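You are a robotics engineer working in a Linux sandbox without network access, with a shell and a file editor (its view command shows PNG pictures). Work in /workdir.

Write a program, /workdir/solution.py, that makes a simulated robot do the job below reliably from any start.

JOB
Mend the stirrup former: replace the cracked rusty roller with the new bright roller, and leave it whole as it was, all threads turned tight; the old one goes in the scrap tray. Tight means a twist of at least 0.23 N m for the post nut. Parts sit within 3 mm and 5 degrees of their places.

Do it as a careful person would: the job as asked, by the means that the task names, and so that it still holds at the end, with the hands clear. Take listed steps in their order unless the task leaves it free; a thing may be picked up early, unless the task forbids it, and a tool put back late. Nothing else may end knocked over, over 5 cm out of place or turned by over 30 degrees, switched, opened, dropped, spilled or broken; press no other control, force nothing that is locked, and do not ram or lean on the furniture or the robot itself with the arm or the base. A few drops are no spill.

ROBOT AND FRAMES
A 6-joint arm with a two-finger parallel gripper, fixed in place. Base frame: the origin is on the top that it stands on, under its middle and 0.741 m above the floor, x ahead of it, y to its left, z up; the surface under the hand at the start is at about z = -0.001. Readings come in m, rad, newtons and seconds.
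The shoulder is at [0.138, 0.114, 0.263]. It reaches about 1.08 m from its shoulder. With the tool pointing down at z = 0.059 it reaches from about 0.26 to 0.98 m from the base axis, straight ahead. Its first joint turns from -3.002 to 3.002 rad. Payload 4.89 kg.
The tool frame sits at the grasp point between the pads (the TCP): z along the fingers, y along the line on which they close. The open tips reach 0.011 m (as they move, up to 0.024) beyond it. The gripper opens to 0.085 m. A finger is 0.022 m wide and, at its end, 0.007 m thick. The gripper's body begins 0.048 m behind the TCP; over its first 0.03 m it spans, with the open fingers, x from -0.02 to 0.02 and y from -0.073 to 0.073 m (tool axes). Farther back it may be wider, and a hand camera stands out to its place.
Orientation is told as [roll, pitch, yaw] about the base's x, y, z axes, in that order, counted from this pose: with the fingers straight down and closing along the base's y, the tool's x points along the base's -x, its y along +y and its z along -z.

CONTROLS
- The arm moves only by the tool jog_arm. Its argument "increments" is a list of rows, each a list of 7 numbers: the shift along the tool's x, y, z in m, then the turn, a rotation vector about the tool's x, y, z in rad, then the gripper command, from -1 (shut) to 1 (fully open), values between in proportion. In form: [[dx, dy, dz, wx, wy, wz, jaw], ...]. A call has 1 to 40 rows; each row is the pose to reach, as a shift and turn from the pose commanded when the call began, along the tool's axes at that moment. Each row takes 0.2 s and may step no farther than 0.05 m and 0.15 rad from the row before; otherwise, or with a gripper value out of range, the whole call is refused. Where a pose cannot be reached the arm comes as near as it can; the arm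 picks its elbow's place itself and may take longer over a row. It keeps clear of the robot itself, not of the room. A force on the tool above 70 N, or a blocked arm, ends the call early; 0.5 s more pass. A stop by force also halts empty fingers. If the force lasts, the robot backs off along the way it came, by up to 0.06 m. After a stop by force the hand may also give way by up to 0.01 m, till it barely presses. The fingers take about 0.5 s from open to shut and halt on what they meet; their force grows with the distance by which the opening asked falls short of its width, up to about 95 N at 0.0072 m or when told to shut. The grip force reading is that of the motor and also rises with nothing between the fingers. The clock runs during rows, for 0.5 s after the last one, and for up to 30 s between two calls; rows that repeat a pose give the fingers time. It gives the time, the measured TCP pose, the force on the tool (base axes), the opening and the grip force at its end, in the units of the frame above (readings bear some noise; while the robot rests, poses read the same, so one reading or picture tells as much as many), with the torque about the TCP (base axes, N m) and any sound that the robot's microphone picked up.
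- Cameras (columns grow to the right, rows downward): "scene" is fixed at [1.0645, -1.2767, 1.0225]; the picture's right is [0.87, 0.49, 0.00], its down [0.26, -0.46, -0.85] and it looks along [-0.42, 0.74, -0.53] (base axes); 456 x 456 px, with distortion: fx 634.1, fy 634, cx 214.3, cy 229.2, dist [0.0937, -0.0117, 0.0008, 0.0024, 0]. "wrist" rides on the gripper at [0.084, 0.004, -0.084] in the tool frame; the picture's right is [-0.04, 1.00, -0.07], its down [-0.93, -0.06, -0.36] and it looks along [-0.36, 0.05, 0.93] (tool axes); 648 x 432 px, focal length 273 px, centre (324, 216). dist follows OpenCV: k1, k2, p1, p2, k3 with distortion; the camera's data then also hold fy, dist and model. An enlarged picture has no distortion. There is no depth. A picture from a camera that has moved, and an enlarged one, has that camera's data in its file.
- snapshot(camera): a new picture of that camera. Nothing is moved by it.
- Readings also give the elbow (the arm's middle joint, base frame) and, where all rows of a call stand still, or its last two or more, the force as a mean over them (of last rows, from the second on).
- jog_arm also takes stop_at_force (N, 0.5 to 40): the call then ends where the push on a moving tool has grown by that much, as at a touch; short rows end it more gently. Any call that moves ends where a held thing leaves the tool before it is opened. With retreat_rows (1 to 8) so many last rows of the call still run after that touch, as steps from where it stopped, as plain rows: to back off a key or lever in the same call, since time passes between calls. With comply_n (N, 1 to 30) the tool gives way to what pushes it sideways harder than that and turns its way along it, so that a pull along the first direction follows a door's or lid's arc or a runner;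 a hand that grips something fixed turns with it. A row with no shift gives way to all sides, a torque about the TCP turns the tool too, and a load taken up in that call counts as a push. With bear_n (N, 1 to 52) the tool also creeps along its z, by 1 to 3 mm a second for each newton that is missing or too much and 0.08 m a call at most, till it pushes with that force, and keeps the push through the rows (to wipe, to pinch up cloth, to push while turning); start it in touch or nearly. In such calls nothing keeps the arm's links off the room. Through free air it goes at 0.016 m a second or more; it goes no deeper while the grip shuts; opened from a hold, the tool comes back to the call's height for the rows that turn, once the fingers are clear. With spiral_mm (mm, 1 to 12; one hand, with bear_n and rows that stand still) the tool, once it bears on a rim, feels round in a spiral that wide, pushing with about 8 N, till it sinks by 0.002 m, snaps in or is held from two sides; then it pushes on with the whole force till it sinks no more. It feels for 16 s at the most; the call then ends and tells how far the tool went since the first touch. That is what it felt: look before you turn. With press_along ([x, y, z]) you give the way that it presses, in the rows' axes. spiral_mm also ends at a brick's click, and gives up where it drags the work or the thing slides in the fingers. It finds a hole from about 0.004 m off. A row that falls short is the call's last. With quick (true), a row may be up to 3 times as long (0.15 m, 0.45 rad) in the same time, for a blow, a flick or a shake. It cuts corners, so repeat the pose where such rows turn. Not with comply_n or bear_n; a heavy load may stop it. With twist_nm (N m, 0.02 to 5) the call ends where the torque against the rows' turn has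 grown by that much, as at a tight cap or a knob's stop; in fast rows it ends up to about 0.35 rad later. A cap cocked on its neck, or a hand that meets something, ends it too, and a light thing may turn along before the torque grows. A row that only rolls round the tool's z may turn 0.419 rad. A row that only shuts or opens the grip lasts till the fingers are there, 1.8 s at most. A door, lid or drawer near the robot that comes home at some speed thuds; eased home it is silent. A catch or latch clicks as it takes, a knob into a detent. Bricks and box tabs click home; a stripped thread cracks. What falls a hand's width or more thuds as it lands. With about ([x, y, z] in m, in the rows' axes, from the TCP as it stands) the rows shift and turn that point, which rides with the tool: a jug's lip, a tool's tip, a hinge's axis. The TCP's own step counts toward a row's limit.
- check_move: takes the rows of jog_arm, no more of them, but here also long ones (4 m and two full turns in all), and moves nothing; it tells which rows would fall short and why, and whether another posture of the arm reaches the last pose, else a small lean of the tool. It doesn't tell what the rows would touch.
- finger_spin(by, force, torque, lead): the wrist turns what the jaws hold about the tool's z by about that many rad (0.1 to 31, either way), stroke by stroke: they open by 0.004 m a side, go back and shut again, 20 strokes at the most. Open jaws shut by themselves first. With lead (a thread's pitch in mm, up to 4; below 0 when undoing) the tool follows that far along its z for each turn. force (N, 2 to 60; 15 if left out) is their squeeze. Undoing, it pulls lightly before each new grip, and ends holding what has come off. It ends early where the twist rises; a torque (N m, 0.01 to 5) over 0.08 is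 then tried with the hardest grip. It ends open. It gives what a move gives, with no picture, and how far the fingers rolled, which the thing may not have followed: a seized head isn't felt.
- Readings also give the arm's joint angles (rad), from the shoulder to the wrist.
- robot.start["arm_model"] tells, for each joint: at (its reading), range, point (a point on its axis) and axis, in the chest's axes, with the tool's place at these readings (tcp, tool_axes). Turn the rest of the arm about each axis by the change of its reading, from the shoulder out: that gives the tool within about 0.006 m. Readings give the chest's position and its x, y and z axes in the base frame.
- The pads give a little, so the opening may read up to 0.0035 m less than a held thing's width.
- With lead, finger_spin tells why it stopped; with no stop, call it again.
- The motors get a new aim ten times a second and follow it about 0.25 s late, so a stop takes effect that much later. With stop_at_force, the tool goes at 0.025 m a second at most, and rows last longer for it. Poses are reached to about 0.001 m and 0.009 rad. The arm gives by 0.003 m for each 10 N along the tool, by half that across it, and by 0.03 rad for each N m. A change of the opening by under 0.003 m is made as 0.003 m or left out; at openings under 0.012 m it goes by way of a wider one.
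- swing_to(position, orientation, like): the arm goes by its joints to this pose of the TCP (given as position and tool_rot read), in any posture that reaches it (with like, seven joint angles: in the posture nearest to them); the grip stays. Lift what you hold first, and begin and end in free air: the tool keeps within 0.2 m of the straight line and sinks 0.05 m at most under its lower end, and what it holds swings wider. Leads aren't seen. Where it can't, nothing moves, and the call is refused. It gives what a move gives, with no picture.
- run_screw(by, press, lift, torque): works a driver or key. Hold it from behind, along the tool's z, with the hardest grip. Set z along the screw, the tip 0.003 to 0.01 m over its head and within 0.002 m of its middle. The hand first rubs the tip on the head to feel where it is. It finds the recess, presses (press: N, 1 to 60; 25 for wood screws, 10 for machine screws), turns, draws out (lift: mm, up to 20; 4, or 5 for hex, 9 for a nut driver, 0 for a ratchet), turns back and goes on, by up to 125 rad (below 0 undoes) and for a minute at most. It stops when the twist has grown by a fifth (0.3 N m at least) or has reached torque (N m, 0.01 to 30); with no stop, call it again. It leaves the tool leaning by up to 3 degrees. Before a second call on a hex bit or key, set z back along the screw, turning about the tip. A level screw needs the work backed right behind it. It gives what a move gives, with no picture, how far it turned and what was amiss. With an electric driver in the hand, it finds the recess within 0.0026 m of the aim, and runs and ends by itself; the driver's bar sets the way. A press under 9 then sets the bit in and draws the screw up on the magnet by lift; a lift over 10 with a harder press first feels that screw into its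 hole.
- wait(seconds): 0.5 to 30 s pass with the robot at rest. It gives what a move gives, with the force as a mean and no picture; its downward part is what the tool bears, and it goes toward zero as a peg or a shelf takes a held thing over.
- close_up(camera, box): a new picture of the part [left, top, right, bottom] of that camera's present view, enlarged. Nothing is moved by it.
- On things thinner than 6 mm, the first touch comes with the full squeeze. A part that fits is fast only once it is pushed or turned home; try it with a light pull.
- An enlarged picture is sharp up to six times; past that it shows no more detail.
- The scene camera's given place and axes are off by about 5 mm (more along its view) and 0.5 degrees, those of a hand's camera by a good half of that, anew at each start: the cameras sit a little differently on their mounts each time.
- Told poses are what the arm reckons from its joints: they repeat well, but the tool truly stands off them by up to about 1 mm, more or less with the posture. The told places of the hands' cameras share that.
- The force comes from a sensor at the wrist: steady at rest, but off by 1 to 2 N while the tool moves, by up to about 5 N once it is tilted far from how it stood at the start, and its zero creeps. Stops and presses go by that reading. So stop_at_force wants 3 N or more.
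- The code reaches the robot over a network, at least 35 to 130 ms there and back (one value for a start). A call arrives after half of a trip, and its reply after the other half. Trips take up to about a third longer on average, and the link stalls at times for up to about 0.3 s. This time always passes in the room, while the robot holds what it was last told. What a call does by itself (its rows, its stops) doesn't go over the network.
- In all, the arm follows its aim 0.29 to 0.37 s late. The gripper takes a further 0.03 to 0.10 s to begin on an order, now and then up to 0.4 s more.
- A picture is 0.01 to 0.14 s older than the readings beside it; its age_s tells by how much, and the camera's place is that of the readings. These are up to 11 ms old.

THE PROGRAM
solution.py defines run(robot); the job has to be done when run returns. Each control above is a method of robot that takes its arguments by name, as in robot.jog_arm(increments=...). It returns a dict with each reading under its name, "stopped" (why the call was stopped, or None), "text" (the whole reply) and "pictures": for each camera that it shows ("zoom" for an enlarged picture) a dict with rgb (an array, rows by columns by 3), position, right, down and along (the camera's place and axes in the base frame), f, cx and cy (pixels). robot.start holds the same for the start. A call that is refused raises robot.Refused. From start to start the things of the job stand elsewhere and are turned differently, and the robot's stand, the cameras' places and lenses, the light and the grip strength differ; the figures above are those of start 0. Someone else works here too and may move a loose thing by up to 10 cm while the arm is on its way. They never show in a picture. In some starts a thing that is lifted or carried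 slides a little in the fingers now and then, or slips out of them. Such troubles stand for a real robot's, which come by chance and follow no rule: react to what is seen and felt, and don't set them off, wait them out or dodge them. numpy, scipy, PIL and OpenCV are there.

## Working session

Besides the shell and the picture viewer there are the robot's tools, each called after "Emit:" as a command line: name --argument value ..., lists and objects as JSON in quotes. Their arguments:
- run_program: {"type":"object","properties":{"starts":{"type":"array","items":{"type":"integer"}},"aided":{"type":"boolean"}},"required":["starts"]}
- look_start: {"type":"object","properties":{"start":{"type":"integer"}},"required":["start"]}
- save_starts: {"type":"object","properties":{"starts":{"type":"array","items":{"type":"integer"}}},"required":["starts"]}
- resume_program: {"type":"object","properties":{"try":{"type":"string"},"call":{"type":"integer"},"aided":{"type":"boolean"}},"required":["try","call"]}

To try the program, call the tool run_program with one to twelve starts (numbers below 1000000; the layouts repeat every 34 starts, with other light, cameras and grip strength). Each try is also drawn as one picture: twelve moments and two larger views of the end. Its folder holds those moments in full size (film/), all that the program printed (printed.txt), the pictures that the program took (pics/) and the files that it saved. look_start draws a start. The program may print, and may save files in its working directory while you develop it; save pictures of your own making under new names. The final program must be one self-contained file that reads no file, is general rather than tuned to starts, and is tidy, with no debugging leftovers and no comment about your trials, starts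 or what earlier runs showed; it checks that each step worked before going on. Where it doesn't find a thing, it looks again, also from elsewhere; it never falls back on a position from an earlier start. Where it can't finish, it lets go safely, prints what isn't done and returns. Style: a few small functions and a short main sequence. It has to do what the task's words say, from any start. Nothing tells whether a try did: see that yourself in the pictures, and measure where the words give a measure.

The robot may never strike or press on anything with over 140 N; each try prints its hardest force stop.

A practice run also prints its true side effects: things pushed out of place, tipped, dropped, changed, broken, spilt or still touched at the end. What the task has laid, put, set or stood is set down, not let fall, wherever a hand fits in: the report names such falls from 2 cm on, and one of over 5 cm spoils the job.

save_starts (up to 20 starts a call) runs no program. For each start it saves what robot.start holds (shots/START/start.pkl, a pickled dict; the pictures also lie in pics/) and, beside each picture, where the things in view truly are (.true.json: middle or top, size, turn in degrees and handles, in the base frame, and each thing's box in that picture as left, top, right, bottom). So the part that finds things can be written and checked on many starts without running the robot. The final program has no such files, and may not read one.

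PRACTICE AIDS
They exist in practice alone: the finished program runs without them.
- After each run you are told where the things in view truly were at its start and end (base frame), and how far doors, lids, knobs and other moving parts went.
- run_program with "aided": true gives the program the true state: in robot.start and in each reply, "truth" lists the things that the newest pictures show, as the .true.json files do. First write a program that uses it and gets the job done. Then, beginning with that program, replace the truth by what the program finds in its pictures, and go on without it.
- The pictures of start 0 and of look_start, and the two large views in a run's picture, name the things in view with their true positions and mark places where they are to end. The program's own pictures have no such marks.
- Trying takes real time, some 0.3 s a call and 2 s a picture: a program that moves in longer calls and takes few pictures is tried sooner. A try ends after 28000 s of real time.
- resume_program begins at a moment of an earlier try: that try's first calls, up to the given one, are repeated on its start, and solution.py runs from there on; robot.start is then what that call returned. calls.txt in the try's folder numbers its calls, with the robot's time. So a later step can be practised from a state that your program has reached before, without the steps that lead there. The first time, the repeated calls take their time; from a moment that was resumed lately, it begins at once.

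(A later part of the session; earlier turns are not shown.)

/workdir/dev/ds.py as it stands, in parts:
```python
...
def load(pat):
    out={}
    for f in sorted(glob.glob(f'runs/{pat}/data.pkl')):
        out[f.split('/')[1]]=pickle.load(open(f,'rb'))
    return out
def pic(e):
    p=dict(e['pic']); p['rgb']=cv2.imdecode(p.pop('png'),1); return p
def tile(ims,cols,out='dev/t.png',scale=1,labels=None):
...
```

```bash
cd /workdir; ls; ls dev; cat dev/vision.py
```

```text
dev
pics
runs
shots
solution.py
start0
aided1.py
aided2.py
aided3.py
cal.pkl
ds.py
head.py
m_scene_0.png
m_scene_1.png
m_scene_2.png
m_wrist_0.png
m_wrist_1.png
m_wrist_2.png
mont.py
summ.py
summ2.py
t.png
t_cal.py
tile.py
vision.py
import cv2
import numpy as np
from scipy.spatial.transform import Rotation

X, Y, Z = np.eye(3)


def turn(angle, axis=Z):
    """Rotation matrix (or a stack of them) about an axis."""
    return Rotation.from_rotvec(np.multiply.outer(angle, axis)).as_matrix()


def wrap(angle, period=2 * np.pi):
    return (angle + period / 2) % period - period / 2


def heading(vector):
    return np.arctan2(vector[1], vector[0])


def circle(radius, sides=36, at=(0, 0), phase=0.0):
    angle = phase + np.arange(sides) * 2 * np.pi / sides
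    return np.c_[np.cos(angle), np.sin(angle)] * radius + at


def box(x0, x1, y0, y1):
    return np.array([[x0, y0], [x1, y0], [x1, y1], [x0, y1]])


def rim(outline, z, facing=1, walled=False, gap=0.003):
    """Edge samples along a closed outline: rows of point, tangent, two face normals, smooth flag."""
    rows = []
    for a, b in zip(outline, np.roll(outline, -1, 0)):
        length = np.linalg.norm(b - a)
        along = np.r_[(b - a) / length, 0]
        wall = np.cross(along, Z) if walled else facing * Z
        count = max(1, round(length / gap))
        rows += [np.r_[a + (b - a) * (k + 0.5) / count, z, along, facing * Z, wall, 0] for k in range(count)]
    return np.array(rows)


def prism(outline, low, high, gap=0.003):
    """Edge samples of an upright prism; a many-sided one shows only its outline."""
    sides = np.roll(outline, -1, 0) - outline
    normals = np.c_[sides[:, 1], -sides[:, 0], np.zeros(len(sides))]
    count = max(1, round((high - low) / gap))
    upright = [np.r_[corner, low + (high - low) * (k + 0.5) / count, Z, n0, n1, len(outline) > 8]
               for corner, n0, n1 in zip(outline, np.roll(normals, 1, 0), normals) for k in range(count)]
    return np.vstack([rim(outline, high, 1, True, gap), rim(outline, low, -1, True, gap), upright])


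def sleeve(radius, bore, height, chamfer):
    """Edge samples of a chamfered round part with a bore, about its middle."""
    top = height / 2
    faces = [rim(circle(r, n), side * z, side, gap=1) for side in (1, -1)
             for r, z, n in ((radius - chamfer, top, 36), (bore + chamfer, top, 18), (bore, top - chamfer, 18))]
    return np.vstack([prism(circle(radius), chamfer - top, top - chamfer, 0.004), *faces])


def edge_field(rgb, sigma=1.0):
    """Edges as a two-channel field: the doubled gradient angle, scaled by local contrast."""
    image = cv2.GaussianBlur(np.sqrt(rgb.astype(np.float32) + 4), (0, 0), sigma)
    gx, gy = cv2.Sobel(image, -1, 1, 0), cv2.Sobel(image, -1, 0, 1)
    field = np.dstack([(gx * gx - gy * gy).sum(2), 2 * (gx * gy).sum(2)])
    size = np.sqrt(np.linalg.norm(field, axis=2)) + 1e-6
    floor = 2 * np.median(size) + 0.3
    peak = cv2.dilate(size, np.ones((5, 5), np.uint8))
    return field / (size * (peak + floor))[..., None]


def sample(image, uv):
    flat = uv.reshape(-1, uv.shape[-2], 2).astype(np.float32)
    return cv2.remap(image, flat, None, cv2.INTER_LINEAR).reshape(*uv.shape[:-1], -1)


def visible(edges, eye):
    """Which edge samples face the eye, given in the model's own frame."""
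    sight = eye[..., None, :] - edges[:, :3]
    one, other = (sight * edges[:, 6:9]).sum(-1) > 0, (sight * edges[:, 9:12]).sum(-1) > 0
    return np.where(edges[:, 12] > 0, one ^ other, one | other)


class View:
    """A picture with its camera, corrected by a shift and a turn in the camera's own axes."""

    def __init__(self, picture, mount=np.zeros(6)):
        self.picture, self.rgb = picture, picture["rgb"]
        axes = np.array([picture[k] for k in ("right", "down", "along")])
        self.eye = picture["position"] + mount[:3] @ axes
        self.axes = Rotation.from_rotvec(mount[3:]).as_matrix() @ axes
        self.fields = {}

    def project(self, points):
        pic = self.picture
        local = (points - self.eye) @ self.axes.T
        depth = np.maximum(local[..., 2], 1e-3)
        x, y = np.clip(local[..., 0] / depth, -2, 2), np.clip(local[..., 1] / depth, -2, 2)
        if "dist" in pic:
            k1, k2, p1, p2, k3 = pic["dist"]
            r2 = np.minimum(x * x + y * y, 1.0)
            gain = 1 + r2 * (k1 + r2 * (k2 + r2 * k3))
            x, y = (x * gain + 2 * p1 * x * y + p2 * (r2 + 2 * x * x),
                    y * gain + 2 * p2 * x * y + p1 * (r2 + 2 * y * y))
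        return np.stack([pic["f"] * x + pic["cx"], pic.get("fy", pic["f"]) * y + pic["cy"]], -1) - 0.5

    def pixel_size(self, point):
        return (point - self.eye) @ self.axes[2] / self.picture["f"]

    def from_above(self, middle, half, cell):
        """The level plane through middle as a map: its image, where it is in view, and its points."""
        steps = np.arange(-round(half / cell), round(half / cell) + 1) * cell
        points = middle + steps[None, :, None] * X + steps[:, None, None] * Y
        uv = self.project(points).astype(np.float32)
        blur = max(0.3, 0.4 * cell / self.pixel_size(middle))
        image = cv2.remap(cv2.GaussianBlur(self.rgb, (0, 0), blur), uv, None, cv2.INTER_LINEAR,
                          borderMode=cv2.BORDER_REPLICATE)
        return image, ((uv >= 1) & (uv <= np.array(self.rgb.shape[1::-1]) - 2)).all(-1), points

    def field(self, blur):
        if blur not in self.fields:
            self.fields[blur] = cv2.GaussianBlur(self.field(0), (0, 0), blur) if blur else edge_field(self.rgb, 1.2)
        return self.fields[blur]

    def match(self, edges, places, axes, blur=0):
        """How well the model's edges lie on the picture's, for each of many poses."""
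        shown = visible(edges, np.einsum("nji,nj->ni", axes, self.eye - places))
        used = shown.any(0)
        edges, shown = edges[used], shown[:, used]
        points = places[:, None] + edges[:, :3] @ axes.transpose(0, 2, 1)
        uv = self.project(points)
        du, dv = np.moveaxis(self.project(points + 1e-4 * edges[:, 3:6] @ axes.transpose(0, 2, 1)) - uv, -1, 0)
        found = sample(self.field(blur), uv)
        agree = (found[..., 0] * (dv * dv - du * du) - found[..., 1] * 2 * du * dv) / (du * du + dv * dv + 1e-12)
        return (agree * shown).sum(1) / shown.sum(1)


def fit(views, edges, place, axes, moves, tolerance):
    """Improve a pose. Each row of moves is a free shift and turn; the search starts tolerance (m) wide."""
    rng = np.random.default_rng(0)
    moves = np.array(moves, float)
    mean, spread = np.zeros(len(moves)), np.eye(len(moves))
    pixel = min(view.pixel_size(place) for view in views)

    def poses(amounts):
        steps = amounts @ moves
        return place + steps[:, :3], Rotation.from_rotvec(steps[:, 3:]).as_matrix() @ axes

    while True:
        blurs = [round(0.6 * tolerance / view.pixel_size(place), 1) if tolerance > 1.5 * pixel else 0 for view in views]
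        for _ in range(4):
            amounts = mean + rng.standard_normal((150, len(moves))) @ np.linalg.cholesky(spread).T
            amounts[0] = mean
            scores = sum(view.match(edges, *poses(amounts), blur) for view, blur in zip(views, blurs))
            best = amounts[np.argsort(-scores)[:20]]
            spread = 0.35 * spread + 0.65 * (best - mean).T @ (best - mean) / len(best)
            mean = best.mean(0)
        if tolerance <= 1.5 * pixel:
            break
        tolerance /= 2.5
    places, turned = poses(mean[None])
    return places[0], turned[0], float(np.mean([view.match(edges, places, turned) for view in views]))


def propose(view, edges, middle, half, orientations, cell, count=3):
    """Search a level square about middle for the model in the given orientations; best poses first."""
    top = max((edges[:, :3] @ axes[2]).max() for axes in orientations)
    plane = middle + top * Z
    image, inside, points = view.from_above(plane, half + np.abs(edges[:, :3]).max(), cell)
    field = cv2.GaussianBlur(edge_field(image, 0.7), (0, 0), 0.7) * inside[..., None].astype(np.float32)

    def cast(spots):
        sight = spots - view.eye
        return (view.eye + sight * (plane[2] - view.eye[2]) / sight[:, 2:] - plane)[:, :2] / cell

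    maps = []
    for axes in orientations:
        shown = edges[visible(edges, (view.eye - middle) @ axes)]
        spots = middle + shown[:, :3] @ axes.T
        at = cast(spots)
        du, dv = (cast(spots + 1e-4 * shown[:, 3:6] @ axes.T) - at).T
        reach = int(np.abs(at).max()) + 2
        kernel = np.zeros((2 * reach + 1, 2 * reach + 1, 2), np.float32)
        cells = np.round(at).astype(int) + reach
        np.add.at(kernel, (cells[:, 1], cells[:, 0]),
                  np.c_[dv * dv - du * du, -2 * du * dv] / (du * du + dv * dv + 1e-12)[:, None] / len(shown))
        maps.append(sum(cv2.filter2D(field[..., k], -1, kernel[..., k], borderType=cv2.BORDER_CONSTANT) for k in (0, 1)))
    best, which = np.max(maps, 0), np.argmax(maps, 0)
    best[np.abs(points - plane).max(-1) > half] = -1
    found = []
    for _ in range(count):
        at = np.unravel_index(best.argmax(), best.shape)
        found.append((points[at] - top * Z, orientations[which[at]], float(best[at])))
        best[np.linalg.norm(points - points[at], axis=-1) < 8 * cell] = -1
    return found


def shifts(size, *directions):
    return [np.r_[size * d, 0, 0, 0] for d in directions]


def turns(size, *directions):
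    return [np.r_[0, 0, 0, size * d] for d in directions]


HEXAGON = circle(0.017 / np.sqrt(3), 6, phase=np.pi / 6)
NUT_EDGES = np.vstack([prism(HEXAGON, -0.004, 0.004, 0.0015),
                       *[rim(circle(0.005, 18), side * 0.004, side) for side in (1, -1)]])
```

```bash
cd /workdir; cat dev/t_cal.py; cat dev/ds.py; cat dev/aided3.py; cat dev/head.py
```

```text
import sys,time; sys.path.insert(0,'dev')
from ds import *; from vision import *
from scipy.optimize import least_squares
np.set_printoptions(precision=2,suppress=True,linewidth=200)
def calib(E,verbose=False):
    T=E[0]['truth']; T={**T,**[e for e in E if e['tag']=='cal'][0]['truth']}
    c=np.array(T['post nut']['centre']); obs=[]
    for e in E:
        if e['tag'] in('cal','cal_hi'):
            v=View(pic(e))
            p,R,s=propose(v,NUT_EDGES,c,0.012,turn(np.radians(np.arange(0,60,10))),0.0005,1)[0]
            sight=(p-v.eye)/np.linalg.norm(p-v.eye)
            p,R,s2=fit([v],NUT_EDGES,p,R,shifts(0.0005,X,Y)+shifts(0.003,sight)+turns(0.06,Z),0.0006)
            obs.append((v.picture,p,R,s,s2))
    def res(x):
        r=[]
        for pc,p,R,_,_ in obs:
            v0=View(pc); v=View(pc,x[:6]); a=v0.axes@(p-v0.eye); b=v.axes@(x[6:]-v.eye)
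            r+=[*((a[:2]/a[2]-b[:2]/b[2])*a[2]/0.0001),(a[2]-b[2])/0.002]
        return np.r_[r,x[:3]/0.003,x[3:6]/0.005]
    o=least_squares(res,np.r_[np.zeros(6),c],x_scale=0.001)
    x=o.x.copy(); v=View(obs[0][0]); dz=c[2]-x[8]; x[:3]+=v.axes@Z*dz; x[8]=c[2]
    if verbose: print('s',np.array([[b[3],b[4]] for b in obs]).ravel(),'yaw',np.array([np.degrees(wrap(heading(b[2][:,0])-np.radians(T['post nut']['yaw']),np.pi/3)) for b in obs]),'mnt',o.x[:6]*1e3,'err',(o.x[6:]-c)*1e3,'res %.2f'%(np.abs(o.fun[:12].reshape(4,3)[:,:2]).max()*0.1),'dep %.1f'%(o.fun[2:12:3].mean()*2))
    return x[:6],x[6:],T
if __name__=='__main__':
    D={**load('009_*'),**load('010_*'),**load('012_*')}; out={}
    for k,E in D.items():
        t=time.time(); print(k[4:],end=' '); out[k]=calib(E,True)
    print(time.time()-t); pickle.dump(out,open('dev/cal.pkl','wb'))
import pickle,glob,cv2,numpy as np
def load(pat):
    out={}
    for f in sorted(glob.glob(f'runs/{pat}/data.pkl')):
        out[f.split('/')[1]]=pickle.load(open(f,'rb'))
    return out
def pic(e):
    p=dict(e['pic']); p['rgb']=cv2.imdecode(p.pop('png'),1); return p
def tile(ims,cols,out='dev/t.png',scale=1,labels=None):
    h=max(i.shape[0] for i in ims); w=max(i.shape[1] for i in ims); T=[]
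    for k,i in enumerate(ims):
        t=np.zeros((h,w,3),np.uint8); t[:i.shape[0],:i.shape[1]]=i[:,:,::-1] if i.ndim==3 else i[:,:,None]
        t=cv2.resize(t,None,fx=scale,fy=scale,interpolation=cv2.INTER_AREA)
        if labels: cv2.putText(t,str(labels[k]),(3,13),0,0.45,(0,255,255),1)
        T.append(t)
    while len(T)%cols: T.append(np.zeros_like(T[0]))
    cv2.imwrite(out,np.vstack([np.hstack(T[i:i+cols]) for i in range(0,len(T),cols)]))
import numpy as np, pickle, cv2
from scipy.spatial.transform import Rotation as Rot
R0=np.diag([-1.,1,-1]); Z=np.array([0,0,1.])
LOG=open('log.txt','w'); DATA=[]
def log(*a): print(*a,file=LOG,flush=True)
def Rof(rpy): return Rot.from_euler('xyz',rpy).as_matrix()@R0
def Ry(y): return Rof([0,0,y])
def tips(w): return 0.011+np.sqrt(0.0575**2-(0.037-(0.085-w)/2)**2)-0.044
def jawof(w): return float(np.clip(2*w/0.085-1,-1,1))
def wrap(a,p=2*np.pi): return (a+p/2)%p-p/2
class Trouble(Exception): pass
def show(tag,r):
    log(tag,'t',r['time_s'],'p',r['position'],'r',r['tool_rot'],'F',r['ft_force'],'T',r['torque'],'w',r['width'],'g',r['finger_force'],(r['stopped'] or '')[:200])
    known=('time_s','position','tool_rot','ft_force','torque','width','finger_force','joint angles','elbow','chest','joints allow','truth','mean force','stopped')
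    for l in r['text'].split('\n'):
        if not l.startswith(known): log('     |',l[:300])
class Arm:
    def __init__(s,robot):
        s.r=robot; s.last=robot.start; s.w=0.085; s.sync(); s.T={t['name']:t for t in robot.start['truth']}
    def sync(s): s.p=np.array(s.last['position']); s.R=Rof(s.last['tool_rot'])
    def yaw(s):
        j=s.last['joint angles']; y=j[0]-j[6]; return y+wrap(s.last['tool_rot'][2]-y)
    def near(s,yaw,p,period=2*np.pi):
        j1=np.arctan2(p[1],p[0])-np.arcsin(0.168/np.hypot(p[0],p[1]))
        return j1+wrap(yaw-j1,period)
    def move(s,p,yaw=None,w=None,step=0.045,**kw):
        if w is not None: s.w=w
        y0=s.yaw(); yaw=y0 if yaw is None else yaw
        n=int(max(np.ceil(np.linalg.norm(p-s.p)/step),np.ceil(abs(yaw-y0)/0.135),1))
        rows=[[*(s.R.T@(p-s.p)*k/n),*Rot.from_matrix(s.R.T@Ry(y0+(yaw-y0)*k/n)).as_rotvec(),jawof(s.w)] for k in range(1,n+1)]
        s.last=s.r.jog_arm(increments=[[float(x) for x in r] for r in rows],**kw)
        show('move '+str(np.round(p,4))+' %.3f'%yaw,s.last)
        m=np.array(s.last['position'])
        if s.last['stopped'] or np.linalg.norm(m-p)>0.002: s.sync()
        else: s.p=p+0.2*(m-p); s.R=Ry(yaw)@Rot.from_rotvec(0.2*Rot.from_matrix(Ry(yaw).T@Rof(s.last['tool_rot'])).as_rotvec()).as_matrix()
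        if s.last['stopped'] and 'force on the tool changed' not in s.last['stopped']: raise Trouble(s.last['stopped'])
        return s.last
    def grip(s,w):
        s.w=w; s.last=s.r.jog_arm(increments=[[0,0,0,0,0,0,jawof(w)]]); show('grip',s.last); return s.last
    def call(s,name,**kw):
        s.last=getattr(s.r,name)(**kw); show(name+str(kw),s.last); s.sync(); return s.last
    def keep(s,tag,r,cam):
        pic=dict(r['pictures'][cam]); pic['png']=cv2.imencode('.png',pic.pop('rgb'))[1]
        for t in r.get('truth',[]): s.T[t['name']]=t
        DATA.append(dict(tag=tag,pic=pic,truth=dict(s.T),pos=s.last['position'],rot=s.last['tool_rot'],width=s.last['width']))
        log('   PIC',tag,[(k,s.T[k]['centre'],s.T[k]['yaw'],s.T[k]['tilt']) for k in ('post nut','brass collar','cracked rusty roller','bright roller','scrap tray') if k in s.T])
        return r['pictures'][cam]
    def snap(s,tag,cam='wrist'): return s.keep(tag,s.r.snapshot(camera=cam),cam)
    def zoom(s,tag,P,half):
        R=Rof(s.last['tool_rot']); s0=s.r.start; w=s0['pictures']['wrist']; Ra=Rof(s0['tool_rot'])
        d=Ra@(R.T@(P-s.last['position']))+s0['position']-w['position']
        z=d@w['along']; u=w['cx']+w['f']*(d@w['right'])/z; v=w['cy']+w['f']*(d@w['down'])/z
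        h=min(216,max(36,half*w['f']/z)); u=np.clip(u,1.5*h,648-1.5*h); v=np.clip(v,h,432-h)
        return s.keep(tag,s.r.close_up(camera='wrist',box=[int(u-1.5*h),int(v-h),int(u+1.5*h),int(v+h)]),'zoom')
    def xy(s,n): return np.array([*s.T[n]['centre'][:2],0])

def job(a):
    a.move(a.p*[1,1,0]+Z*0.33)
    c=a.xy('post nut'); psi=np.radians(a.T['brass collar']['yaw']); z0=a.T['bright roller']['foot_top_z'][0]
    c[2]=z0; yaw=a.near(psi+np.pi/2,c); H=0.15
    a.move(c+Z*0.32,yaw); a.snap('over'); a.snap('scene1','scene')
    ex=np.array([np.cos(psi),np.sin(psi),0]); ey=np.cross(Z,ex)
    a.move(c+Z*0.30+ex*0.2-ey*0.05,yaw); a.snap('over2')
    sp=a.xy('combination spanner')+Z*z0; sy=np.radians(a.T['combination spanner']['yaw']); u=np.array([np.cos(sy),np.sin(sy),0])
    a.move(sp+Z*0.15,a.near(sy+np.pi/2,sp)); a.zoom('spanner',sp+Z*0.02,0.09); a.zoom('ring',sp-u*0.092+Z*0.02,0.03); a.zoom('jaw',sp+u*0.092+Z*0.02,0.03)
    b=a.xy('bright roller')+Z*z0
    a.move(b+Z*0.15,a.near(yaw,b)); a.snap('above bright roller'); a.move(b+Z*0.092); a.zoom('near bright roller',b+Z*0.032,0.04); a.move(b+Z*0.2)
    a.move(c+Z*0.22,yaw); a.zoom('cal_hi',c+Z*0.06,0.08)
    j1=a.last['joint angles'][0]
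    for k in (-1,0,1):
        a.move(c+Z*0.125,j1+k*2.0); a.zoom('cal',c+Z*0.066,0.035)
    ny=a.near(np.radians(a.T['post nut']['yaw'])+np.pi/2,c,np.pi/3)
    a.move(c+Z*0.105,ny,w=0.03); a.move(c+Z*(0.067+tips(0.017)),step=0.004,stop_at_force=5)
    a.grip(0); T=[]
    for k in range(24):
        r=a.r.jog_arm(increments=[[0,0,0,0,0,-0.012,-1]]*2); T.append(-r['torque'][2])
    a.last=r; a.snap('turned')
    log('EVENT grip',r['finger_force'],'w',r['width'],'turned',a.T['post nut']['yaw']-a.T['brass collar']['yaw'],T)
def run(robot):
    a=Arm(robot)
    try: job(a)
    except Trouble as e: log('EVENT',e)
    finally: pickle.dump(DATA,open('data.pkl','wb'))
import numpy as np, pickle
from scipy.spatial.transform import Rotation as Rot
R0=np.diag([-1.,1,-1])
def Rof(rpy): return Rot.from_euler('xyz',rpy).as_matrix()@R0
def Ry(y): return Rof([0,0,y])
def tips(w): return 0.011+np.sqrt(0.0575**2-(0.037-(0.085-w)/2)**2)-0.044
def jawof(w): return float(np.clip(2*w/0.085-1,-1,1))
def show(tag,r):
    print(tag,'t',r['time_s'],'p',r['position'],'r',r['tool_rot'],'F',r['ft_force'],'T',r['torque'],'w',r['width'],'g',r['finger_force'],r['stopped'])
    known=('time_s','position','tool_rot','ft_force','torque','width','finger_force','joint angles','elbow','chest','joints allow','truth')
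    for l in r['text'].split('\n'):
        if not l.startswith(known): print('     |',l[:400])
class Arm:
    def __init__(s,robot,jaw=1):
        s.r=robot; s.last=robot.start; s.jaw=jaw
    def pose(s): return np.array(s.last['position']),Rof(s.last['tool_rot'])
    def move(s,p,R,jaw=None,step=0.04,hold=0,**kw):
        if jaw is not None: s.jaw=jaw
        p0,Ra=s.pose()
        d=Ra.T@(np.array(p)-p0); w=Rot.from_matrix(Ra.T@R).as_rotvec()
        n=int(max(np.ceil(np.linalg.norm(d)/step),np.ceil(np.linalg.norm(w)/0.14),1))
        rows=[[*(d*k/n),*(w*k/n),s.jaw] for k in range(1,n+1)]
        rows+=[rows[-1]]*hold
        s.last=s.r.jog_arm(increments=[[float(x) for x in r] for r in rows],**kw)
        show('move '+str(np.round(p,4)),s.last)
        return s.last
    def grip(s,jaw,n=1):
        s.jaw=jaw
        s.last=s.r.jog_arm(increments=[[0,0,0,0,0,0,jaw]]*n); show('grip',s.last); return s.last
    def call(s,name,**kw):
        s.last=getattr(s.r,name)(**kw); show(name+str(kw),s.last); return s.last
    def truth(s):
        r=s.r.snapshot(camera='wrist')
        T={t['name']:t for t in r['truth']}
        for k in ('post nut','brass collar','cracked rusty roller','bright roller'):
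            if k in T: print('   TRUE',k,T[k]['centre'],T[k]['yaw'],T[k]['tilt'])
        return T
def zoom(robot,P,half=0.03):
    w=robot.snapshot(camera='wrist')['pictures']['wrist']
    d=np.array(P)-w['position']; z=d@w['along']; u=w['cx']+w['f']*(d@w['right'])/z; v=w['cy']+w['f']*(d@w['down'])/z
    h=max(36,half*w['f']/z)
    return robot.close_up(camera='wrist',box=[int(u-1.5*h),int(v-h),int(u+1.5*h),int(v+h)])
```

```bash
cd /workdir; cat dev/aided2.py; ls runs
```

```text
import numpy as np, pickle, cv2
from scipy.spatial.transform import Rotation as Rot
R0=np.diag([-1.,1,-1]); Z=np.array([0,0,1.])
LOG=open('log.txt','w'); DATA=[]
def log(*a): print(*a,file=LOG,flush=True)
def Rof(rpy): return Rot.from_euler('xyz',rpy).as_matrix()@R0
def Ry(y): return Rof([0,0,y])
def tips(w): return 0.011+np.sqrt(0.0575**2-(0.037-(0.085-w)/2)**2)-0.044
def jawof(w): return float(np.clip(2*w/0.085-1,-1,1))
def wrap(a,p=2*np.pi): return (a+p/2)%p-p/2
class Trouble(Exception): pass
def show(tag,r):
    log(tag,'t',r['time_s'],'p',r['position'],'r',r['tool_rot'],'F',r['ft_force'],'T',r['torque'],'w',r['width'],'g',r['finger_force'],(r['stopped'] or '')[:200])
    known=('time_s','position','tool_rot','ft_force','torque','width','finger_force','joint angles','elbow','chest','joints allow','truth','mean force','stopped')
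    for l in r['text'].split('\n'):
        if not l.startswith(known): log('     |',l[:300])
class Arm:
    def __init__(s,robot):
        s.r=robot; s.last=robot.start; s.w=0.085; s.sync(); s.T={t['name']:t for t in robot.start['truth']}
    def sync(s): s.p=np.array(s.last['position']); s.R=Rof(s.last['tool_rot'])
    def yaw(s):
        j=s.last['joint angles']; y=j[0]-j[6]; return y+wrap(s.last['tool_rot'][2]-y)
    def near(s,yaw,p,period=2*np.pi):
        j1=np.arctan2(p[1],p[0])-np.arcsin(0.168/np.hypot(p[0],p[1]))
        return j1+wrap(yaw-j1,period)
    def move(s,p,yaw=None,w=None,step=0.045,**kw):
        if w is not None: s.w=w
        y0=s.yaw(); yaw=y0 if yaw is None else yaw
        n=int(max(np.ceil(np.linalg.norm(p-s.p)/step),np.ceil(abs(yaw-y0)/0.135),1))
        rows=[[*(s.R.T@(p-s.p)*k/n),*Rot.from_matrix(s.R.T@Ry(y0+(yaw-y0)*k/n)).as_rotvec(),jawof(s.w)] for k in range(1,n+1)]
        s.last=s.r.jog_arm(increments=[[float(x) for x in r] for r in rows],**kw)
        show('move '+str(np.round(p,4))+' %.3f'%yaw,s.last)
        m=np.array(s.last['position'])
        if s.last['stopped'] or np.linalg.norm(m-p)>0.002: s.sync()
        else: s.p=p+0.2*(m-p); s.R=Ry(yaw)@Rot.from_rotvec(0.2*Rot.from_matrix(Ry(yaw).T@Rof(s.last['tool_rot'])).as_rotvec()).as_matrix()
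        if s.last['stopped'] and 'force on the tool changed' not in s.last['stopped']: raise Trouble(s.last['stopped'])
        return s.last
    def grip(s,w):
        s.w=w; s.last=s.r.jog_arm(increments=[[0,0,0,0,0,0,jawof(w)]]); show('grip',s.last); return s.last
    def call(s,name,**kw):
        s.last=getattr(s.r,name)(**kw); show(name+str(kw),s.last); s.sync(); return s.last
    def keep(s,tag,r,cam):
        pic=dict(r['pictures'][cam]); pic['png']=cv2.imencode('.png',pic.pop('rgb'))[1]
        for t in r.get('truth',[]): s.T[t['name']]=t
        DATA.append(dict(tag=tag,pic=pic,truth=dict(s.T),pos=s.last['position'],rot=s.last['tool_rot'],width=s.last['width']))
        log('   PIC',tag,[(k,s.T[k]['centre'],s.T[k]['yaw'],s.T[k]['tilt']) for k in ('post nut','brass collar','cracked rusty roller','bright roller','scrap tray') if k in s.T])
        return r['pictures'][cam]
    def snap(s,tag,cam='wrist'): return s.keep(tag,s.r.snapshot(camera=cam),cam)
    def zoom(s,tag,P,half):
        R=Rof(s.last['tool_rot']); s0=s.r.start; w=s0['pictures']['wrist']; Ra=Rof(s0['tool_rot'])
        d=Ra@(R.T@(P-s.last['position']))+s0['position']-w['position']
        z=d@w['along']; u=w['cx']+w['f']*(d@w['right'])/z; v=w['cy']+w['f']*(d@w['down'])/z
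        h=min(216,max(36,half*w['f']/z)); u=np.clip(u,1.5*h,648-1.5*h); v=np.clip(v,h,432-h)
        return s.keep(tag,s.r.close_up(camera='wrist',box=[int(u-1.5*h),int(v-h),int(u+1.5*h),int(v+h)]),'zoom')
    def xy(s,n): return np.array([*s.T[n]['centre'][:2],0])

def job(a):
    a.move(a.p*[1,1,0]+Z*0.33)
    c=a.xy('post nut'); psi=np.radians(a.T['brass collar']['yaw']); z0=a.T['bright roller']['foot_top_z'][0]
    c[2]=z0; yaw=a.near(psi+np.pi/2,c); H=0.15
    a.move(c+Z*0.32,yaw); a.snap('over'); a.snap('scene1','scene')
    ex=np.array([np.cos(psi),np.sin(psi),0]); ey=np.cross(Z,ex)
    a.move(c+Z*0.30+ex*0.2-ey*0.15,yaw); a.snap('over2')
    a.move(c+Z*0.22,yaw); a.zoom('cal_hi',c+Z*0.06,0.08)
    j1=a.last['joint angles'][0]
    for k in (-1,0,1):
        a.move(c+Z*0.125,j1+k*2.0); a.zoom('cal',c+Z*0.066,0.035)
    best=[]
    for dx in np.arange(-0.12,0.3,0.01):
        for dy in np.arange(-0.22,-0.1,0.01):
            q=c+dx*ex+dy*ey
            cl=min(np.linalg.norm((q-a.xy('bright roller'))[:2])-0.03,np.linalg.norm((q-a.xy('scrap tray'))[:2])-0.09,-dy-0.075,np.hypot(*q[:2])-0.27)
            best.append((min(cl,0.06)-0.05*np.hypot(dx,dy),q))
    best.sort(key=lambda x:-x[0]); qn=best[0][1]; qc=next(q for _,q in best if np.linalg.norm(q-qn)>0.07)
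    ny=a.near(np.radians(a.T['post nut']['yaw'])+np.pi/2,c,np.pi/3)
    a.move(c+Z*0.105,ny,w=0.03); a.move(c+Z*(0.067+tips(0.017)),step=0.004,stop_at_force=5)
    for k in range(6):
        r=a.call('finger_spin',by=-31,force=25,torque=1.5,lead=-1.5)
        if r['stopped']: break
    if 'come off' not in (r['stopped'] or ''): raise Trouble('nut '+str(r['stopped']))
    a.w=0.0
    G={'post nut':(0.008,0.017,0.001),'brass collar':(0.012,0.036,0.002),'cracked rusty roller':(0.032,0.046,0.012),'bright roller':(0.032,0.046,0.012)}
    def take(n):
        h,d,up=G[n]; y=yaw
        for k in range(3):
            q=a.xy(n)+Z*(a.T[n]['centre'][2]-h/2)
            a.move(a.p*[1,1,0]+Z*(z0+H)); a.move(q*[1,1,0]+Z*(z0+H),a.near(y,q),w=d+0.016); a.snap('above '+n)
            q2=a.xy(n)+Z*(a.T[n]['centre'][2]-h/2)
            if np.linalg.norm(q2-q)>0.003: log('EVENT moved',n,q,q2); q=q2
            if n=='post nut': y=a.yaw()+wrap(np.radians(a.T[n]['yaw'])+np.pi/2-a.yaw(),np.pi/3)
            a.move(q+Z*(h+0.06),a.near(y,q)); a.zoom('near '+n,q+Z*h,0.04)
            q2=a.xy(n)+Z*(a.T[n]['centre'][2]-h/2)
            if np.linalg.norm(q2-q)<0.003: break
            log('EVENT moved late',n,q,q2)
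        if 10<a.T[n]['tilt']<170: log('EVENT giveup'); raise SystemExit
        z=up+tips(d)
        a.move(q+Z*(z+0.025)); a.move(q+Z*z,step=0.005,stop_at_force=6); a.grip(0.0)
        if a.last['width']<d-0.003: log('EVENT empty',n); raise Trouble('empty')
    def transfer(n,to,zb,held=False,release=True):
        h,d,up=G[n]; z=up+tips(d)
        for k in range(5):
            try:
                if not held: take(n)
                held=False; t0=a.last['time_s']; p0=a.p.copy(); phase='lift'
                a.move(a.p*[1,1,0]+Z*(z0+0.084+z),step=0.008); phase='carry'
                q=to()
                a.move(q*[1,1,0]+Z*(z0+0.084+z),a.near(yaw,q),step=0.02); a.zoom('held '+n,a.p-Z*0.012,0.04); phase='put'
                if np.linalg.norm(to()-q)>0.005: log('EVENT target moved',q,to()); q=to(); a.move(q*[1,1,0]+Z*(z0+0.084+z),step=0.02)
                log('EVENT held',n,np.round(Rof(a.last['tool_rot']).T@(a.T[n]['centre']-np.array(a.last['position']))-Z*(z-h/2),4),a.T[n]['tilt'])
                if zb<0.01: a.move(q*[1,1,0]+Z*(z0+zb+z+0.02),step=0.015)
                a.move(q*[1,1,0]+Z*(z0+zb+z-0.008),step=0.003,stop_at_force=5)
                if release: a.grip(d+0.014)
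                return
            except Trouble as e:
                t1=a.last['time_s']; p1=np.array(a.last['position']); b=a.T[n]['centre']
                a.move(a.p*[1,1,0]+Z*(z0+0.2),w=0.085); a.snap('trouble '+n); a.snap('trouble scene','scene')
                log('EVENT lost',n,phase,'dt %.1f'%(t1-t0),'dz %.3f'%(p1[2]-p0[2]),'dxy %.3f'%np.linalg.norm((p1-p0)[:2]),'now',np.round(a.T[n]['centre']-p1*[1,1,0]-Z*z0,3),'tilt',a.T[n]['tilt'],str(e)[:40])
    transfer('post nut',lambda:qn,0,held=True)
    transfer('brass collar',lambda:qc,0)
    transfer('cracked rusty roller',lambda:a.xy('scrap tray'),0.004)
    transfer('bright roller',lambda:c,0.021)
    transfer('brass collar',lambda:c,0.054)
    transfer('post nut',lambda:c,0.074,release=False)
def run(robot):
    a=Arm(robot)
    try: job(a)
    except SystemExit: pass
    except Trouble as e: log('EVENT',e)
    finally: pickle.dump(DATA,open('data.pkl','wb'))
003_start0
004_start0
005_start0
006_start0
007_start0
009_start1
009_start14
009_start26
009_start3
009_start5
009_start9
010_start1
010_start10
010_start11
010_start14
010_start2
010_start4
010_start5
010_start6
010_start7
010_start8
011_start8
012_start12
012_start13
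012_start16
012_start22
012_start23
012_start28
012_start31
012_start42
012_start5
012_start76
```

View /workdir/start0/pics/000_scene.png

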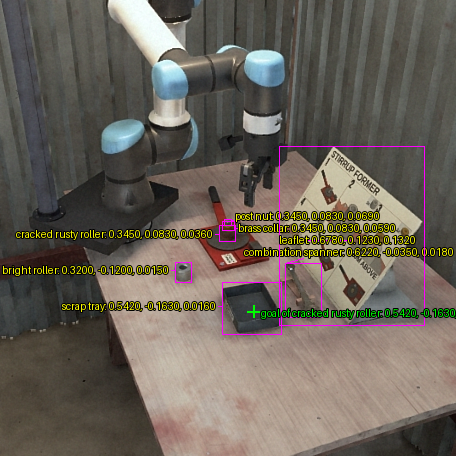

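```bash
cd /workdir; python3 - <<'E'
import sys; sys.path.insert(0,'dev')
from ds import *
D={**load('009_*'),**load('010_*'),**load('012_*')}
for k,E in D.items(): print(k,[e['tag'] for e in E][:14], len(E))
import json
print(json.dumps(D['012_start12'][-1]['truth'],indent=0)[:3000].replace('\n',' '))
ims=[pic([e for e in E if e['tag']=='cal_hi'][0])['rgb'] for k,E in list(D.items())[::3]]
tile(ims,3,scale=0.7)
E
```

```text
009_start1 ['over', 'scene1', 'over2', 'cal_hi', 'cal', 'cal', 'cal', 'held nut', 'above brass collar', 'near brass collar', 'held collar', 'above cracked rusty roller', 'near cracked rusty roller', 'scene2'] 23
009_start14 ['over', 'scene1', 'over2', 'cal_hi', 'cal', 'cal', 'cal', 'held nut', 'above brass collar', 'near brass collar', 'held collar', 'above cracked rusty roller', 'near cracked rusty roller', 'scene2'] 20
009_start26 ['over', 'scene1', 'over2', 'cal_hi', 'cal', 'cal', 'cal', 'held nut', 'above brass collar', 'near brass collar', 'held collar', 'above cracked rusty roller', 'near cracked rusty roller', 'scene2'] 26
009_start3 ['over', 'scene1', 'over2', 'cal_hi', 'cal', 'cal', 'cal', 'held nut', 'above brass collar', 'near brass collar', 'held collar', 'above cracked rusty roller', 'near cracked rusty roller', 'scene2'] 28
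009_start5 ['over', 'scene1', 'over2', 'cal_hi', 'cal', 'cal', 'cal', 'held nut', 'above brass collar', 'near brass collar', 'held collar', 'above cracked rusty roller', 'near cracked rusty roller', 'trouble'] 15
009_start9 ['over', 'scene1', 'over2', 'cal_hi', 'cal', 'cal', 'cal', 'held nut', 'above brass collar', 'near brass collar', 'held collar', 'above cracked rusty roller', 'near cracked rusty roller', 'scene2'] 26
010_start1 ['over', 'scene1', 'over2', 'cal_hi', 'cal', 'cal', 'cal', 'held post nut', 'above brass collar', 'near brass collar', 'held brass collar', 'trouble brass collar', 'trouble scene', 'above brass collar'] 28
010_start10 ['over', 'scene1', 'over2', 'cal_hi', 'cal', 'cal', 'cal', 'held post nut', 'above brass collar', 'near brass collar', 'held brass collar', 'above cracked rusty roller', 'near cracked rusty roller', 'held cracked rusty roller'] 23
010_start11 ['over', 'scene1', 'over2', 'cal_hi', 'cal', 'cal', 'cal', 'held post nut', 'above brass collar', 'near brass collar', 'held brass collar', 'above cracked rusty roller', 'near cracked rusty roller', 'held cracked rusty roller'] 27
010_start14 ['over', 'scene1', 'over2', 'cal_hi', 'cal', 'cal', 'cal', 'held post nut', 'above brass collar', 'near brass collar', 'held brass collar', 'above cracked rusty roller', 'near cracked rusty roller', 'held cracked rusty roller'] 23
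010_start2 ['over', 'scene1', 'over2', 'cal_hi', 'cal', 'cal', 'cal', 'held post nut', 'above brass collar', 'near brass collar', 'held brass collar', 'above cracked rusty roller', 'near cracked rusty roller', 'held cracked rusty roller'] 23
010_start4 ['over', 'scene1', 'over2', 'cal_hi', 'cal', 'cal', 'cal', 'held post nut', 'above brass collar', 'near brass collar', 'held brass collar', 'above cracked rusty roller', 'near cracked rusty roller', 'held cracked rusty roller'] 23
010_start5 ['over', 'scene1', 'over2', 'cal_hi', 'cal', 'cal', 'cal', 'held post nut', 'above brass collar', 'near brass collar', 'held brass collar', 'above cracked rusty roller', 'near cracked rusty roller', 'held cracked rusty roller'] 28
010_start6 ['over', 'scene1', 'over2', 'cal_hi', 'cal', 'cal', 'cal', 'held post nut', 'above brass collar', 'near brass collar', 'held brass collar', 'above cracked rusty roller', 'near cracked rusty roller', 'held cracked rusty roller'] 23
010_start7 ['over', 'scene1', 'over2', 'cal_hi', 'cal', 'cal', 'cal', 'held post nut', 'trouble post nut', 'trouble scene', 'above post nut', 'near post nut', 'held post nut', 'above brass collar'] 28
010_start8 ['over', 'scene1', 'over2', 'cal_hi', 'cal', 'cal', 'cal'] 7
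012_start12 ['over', 'scene1', 'over2', 'spanner', 'ring', 'jaw', 'above bright roller', 'near bright roller', 'cal_hi', 'cal', 'cal', 'cal', 'turned'] 13
012_start13 ['over', 'scene1', 'over2', 'spanner', 'ring', 'jaw', 'above bright roller', 'near bright roller', 'cal_hi', 'cal', 'cal', 'cal', 'turned'] 13
012_start16 ['over', 'scene1', 'over2', 'spanner', 'ring', 'jaw', 'above bright roller', 'near bright roller', 'cal_hi', 'cal', 'cal', 'cal', 'turned'] 13
012_start22 ['over', 'scene1', 'over2', 'spanner', 'ring', 'jaw', 'above bright roller', 'near bright roller', 'cal_hi', 'cal', 'cal', 'cal', 'turned'] 13
012_start23 ['over', 'scene1', 'over2', 'spanner', 'ring', 'jaw', 'above bright roller', 'near bright roller', 'cal_hi', 'cal', 'cal', 'cal', 'turned'] 13
012_start28 ['over', 'scene1', 'over2', 'spanner', 'ring', 'jaw', 'above bright roller', 'near bright roller', 'cal_hi', 'cal', 'cal', 'cal', 'turned'] 13
012_start31 ['over', 'scene1', 'over2', 'spanner', 'ring', 'jaw', 'above bright roller', 'near bright roller', 'cal_hi', 'cal', 'cal', 'cal', 'turned'] 13
012_start42 ['over', 'scene1', 'over2', 'spanner', 'ring', 'jaw', 'above bright roller', 'near bright roller', 'cal_hi', 'cal', 'cal', 'cal', 'turned'] 13
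012_start5 ['over', 'scene1', 'over2', 'spanner', 'ring', 'jaw', 'above bright roller', 'near bright roller', 'cal_hi', 'cal', 'cal', 'cal', 'turned'] 13
012_start76 ['over', 'scene1', 'over2', 'spanner', 'ring', 'jaw', 'above bright roller', 'near bright roller', 'cal_hi', 'cal', 'cal', 'cal', 'turned'] 13
{ "bright roller": { "name": "bright roller", "centre": [ 0.586, -0.223, 0.013 ], "size": [ 0.046, 0.046, 0.032 ], "yaw": -108.0, "tilt": 0, "foot_top_z": [ -0.003, 0.029 ] }, "brass collar": { "name": "brass collar", "centre": [ 0.43, -0.063, 0.057 ], "size": [ 0.036, 0.036, 0.012 ], "yaw": -50.0, "tilt": 0, "foot_top_z": [ 0.051, 0.063 ] }, "post nut": { "name": "post nut", "centre": [ 0.43, -0.063, 0.067 ], "size": [ 0.017, 0.02, 0.008 ], "yaw": -48.0, "tilt": 0, "foot_top_z": [ 0.063, 0.071 ] }, "cracked rusty roller": { "name": "cracked rusty roller", "centre": [ 0.43, -0.063, 0.035 ], "size": [ 0.046, 0.046, 0.032 ], "yaw": -50.0, "tilt": 0, "foot_top_z": [ 0.019, 0.051 ] }, "mend tray": { "name": "mend tray", "top": [ 0.486, -0.345, 0.001 ], "size": [ 0.134, 0.104 ], "yaw": -64.0 }, "scrap tray": { "name": "scrap tray", "centre": [ 0.486, -0.345, 0.015 ], "size": [ 0.14, 0.11, 0.035 ], "yaw": -64.0, "tilt": 0, "foot_top_z": [ -0.003, 0.032 ] }, "stirrup former lever": { "name": "stirrup former lever", "centre": [ 0.389, 0.021, 0.016 ], "handles": [ [ 0.317, 0.149, 0.017 ] ], "moves": "turns", "axis": [ 0.0, 0.0, 1.0 ], "pivot": [ 0.43, -0.063, -0.003 ], "now": 0.0, "shut_open": [ 0.0, 100.0 ] }, "leaflet": { "name": "leaflet", "centre": [ 0.725, 0.0, 0.13 ], "size": [ 0.42, 0.193, 0.265 ], "yaw": -52.0, "tilt": 0, "foot_top_z": [ -0.003, 0.262 ] }, "combination spanner": { "name": "combination spanner", "centre": [ 0.674, -0.212, 0.016 ], "size": [ 0.215, 0.039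, 0.011 ], "yaw": -45.0, "tilt": 2, "foot_top_z": [ 0.01, 0.022 ], "handles": [ [ 0.674, -0.213, 0.016 ] ] } }
```

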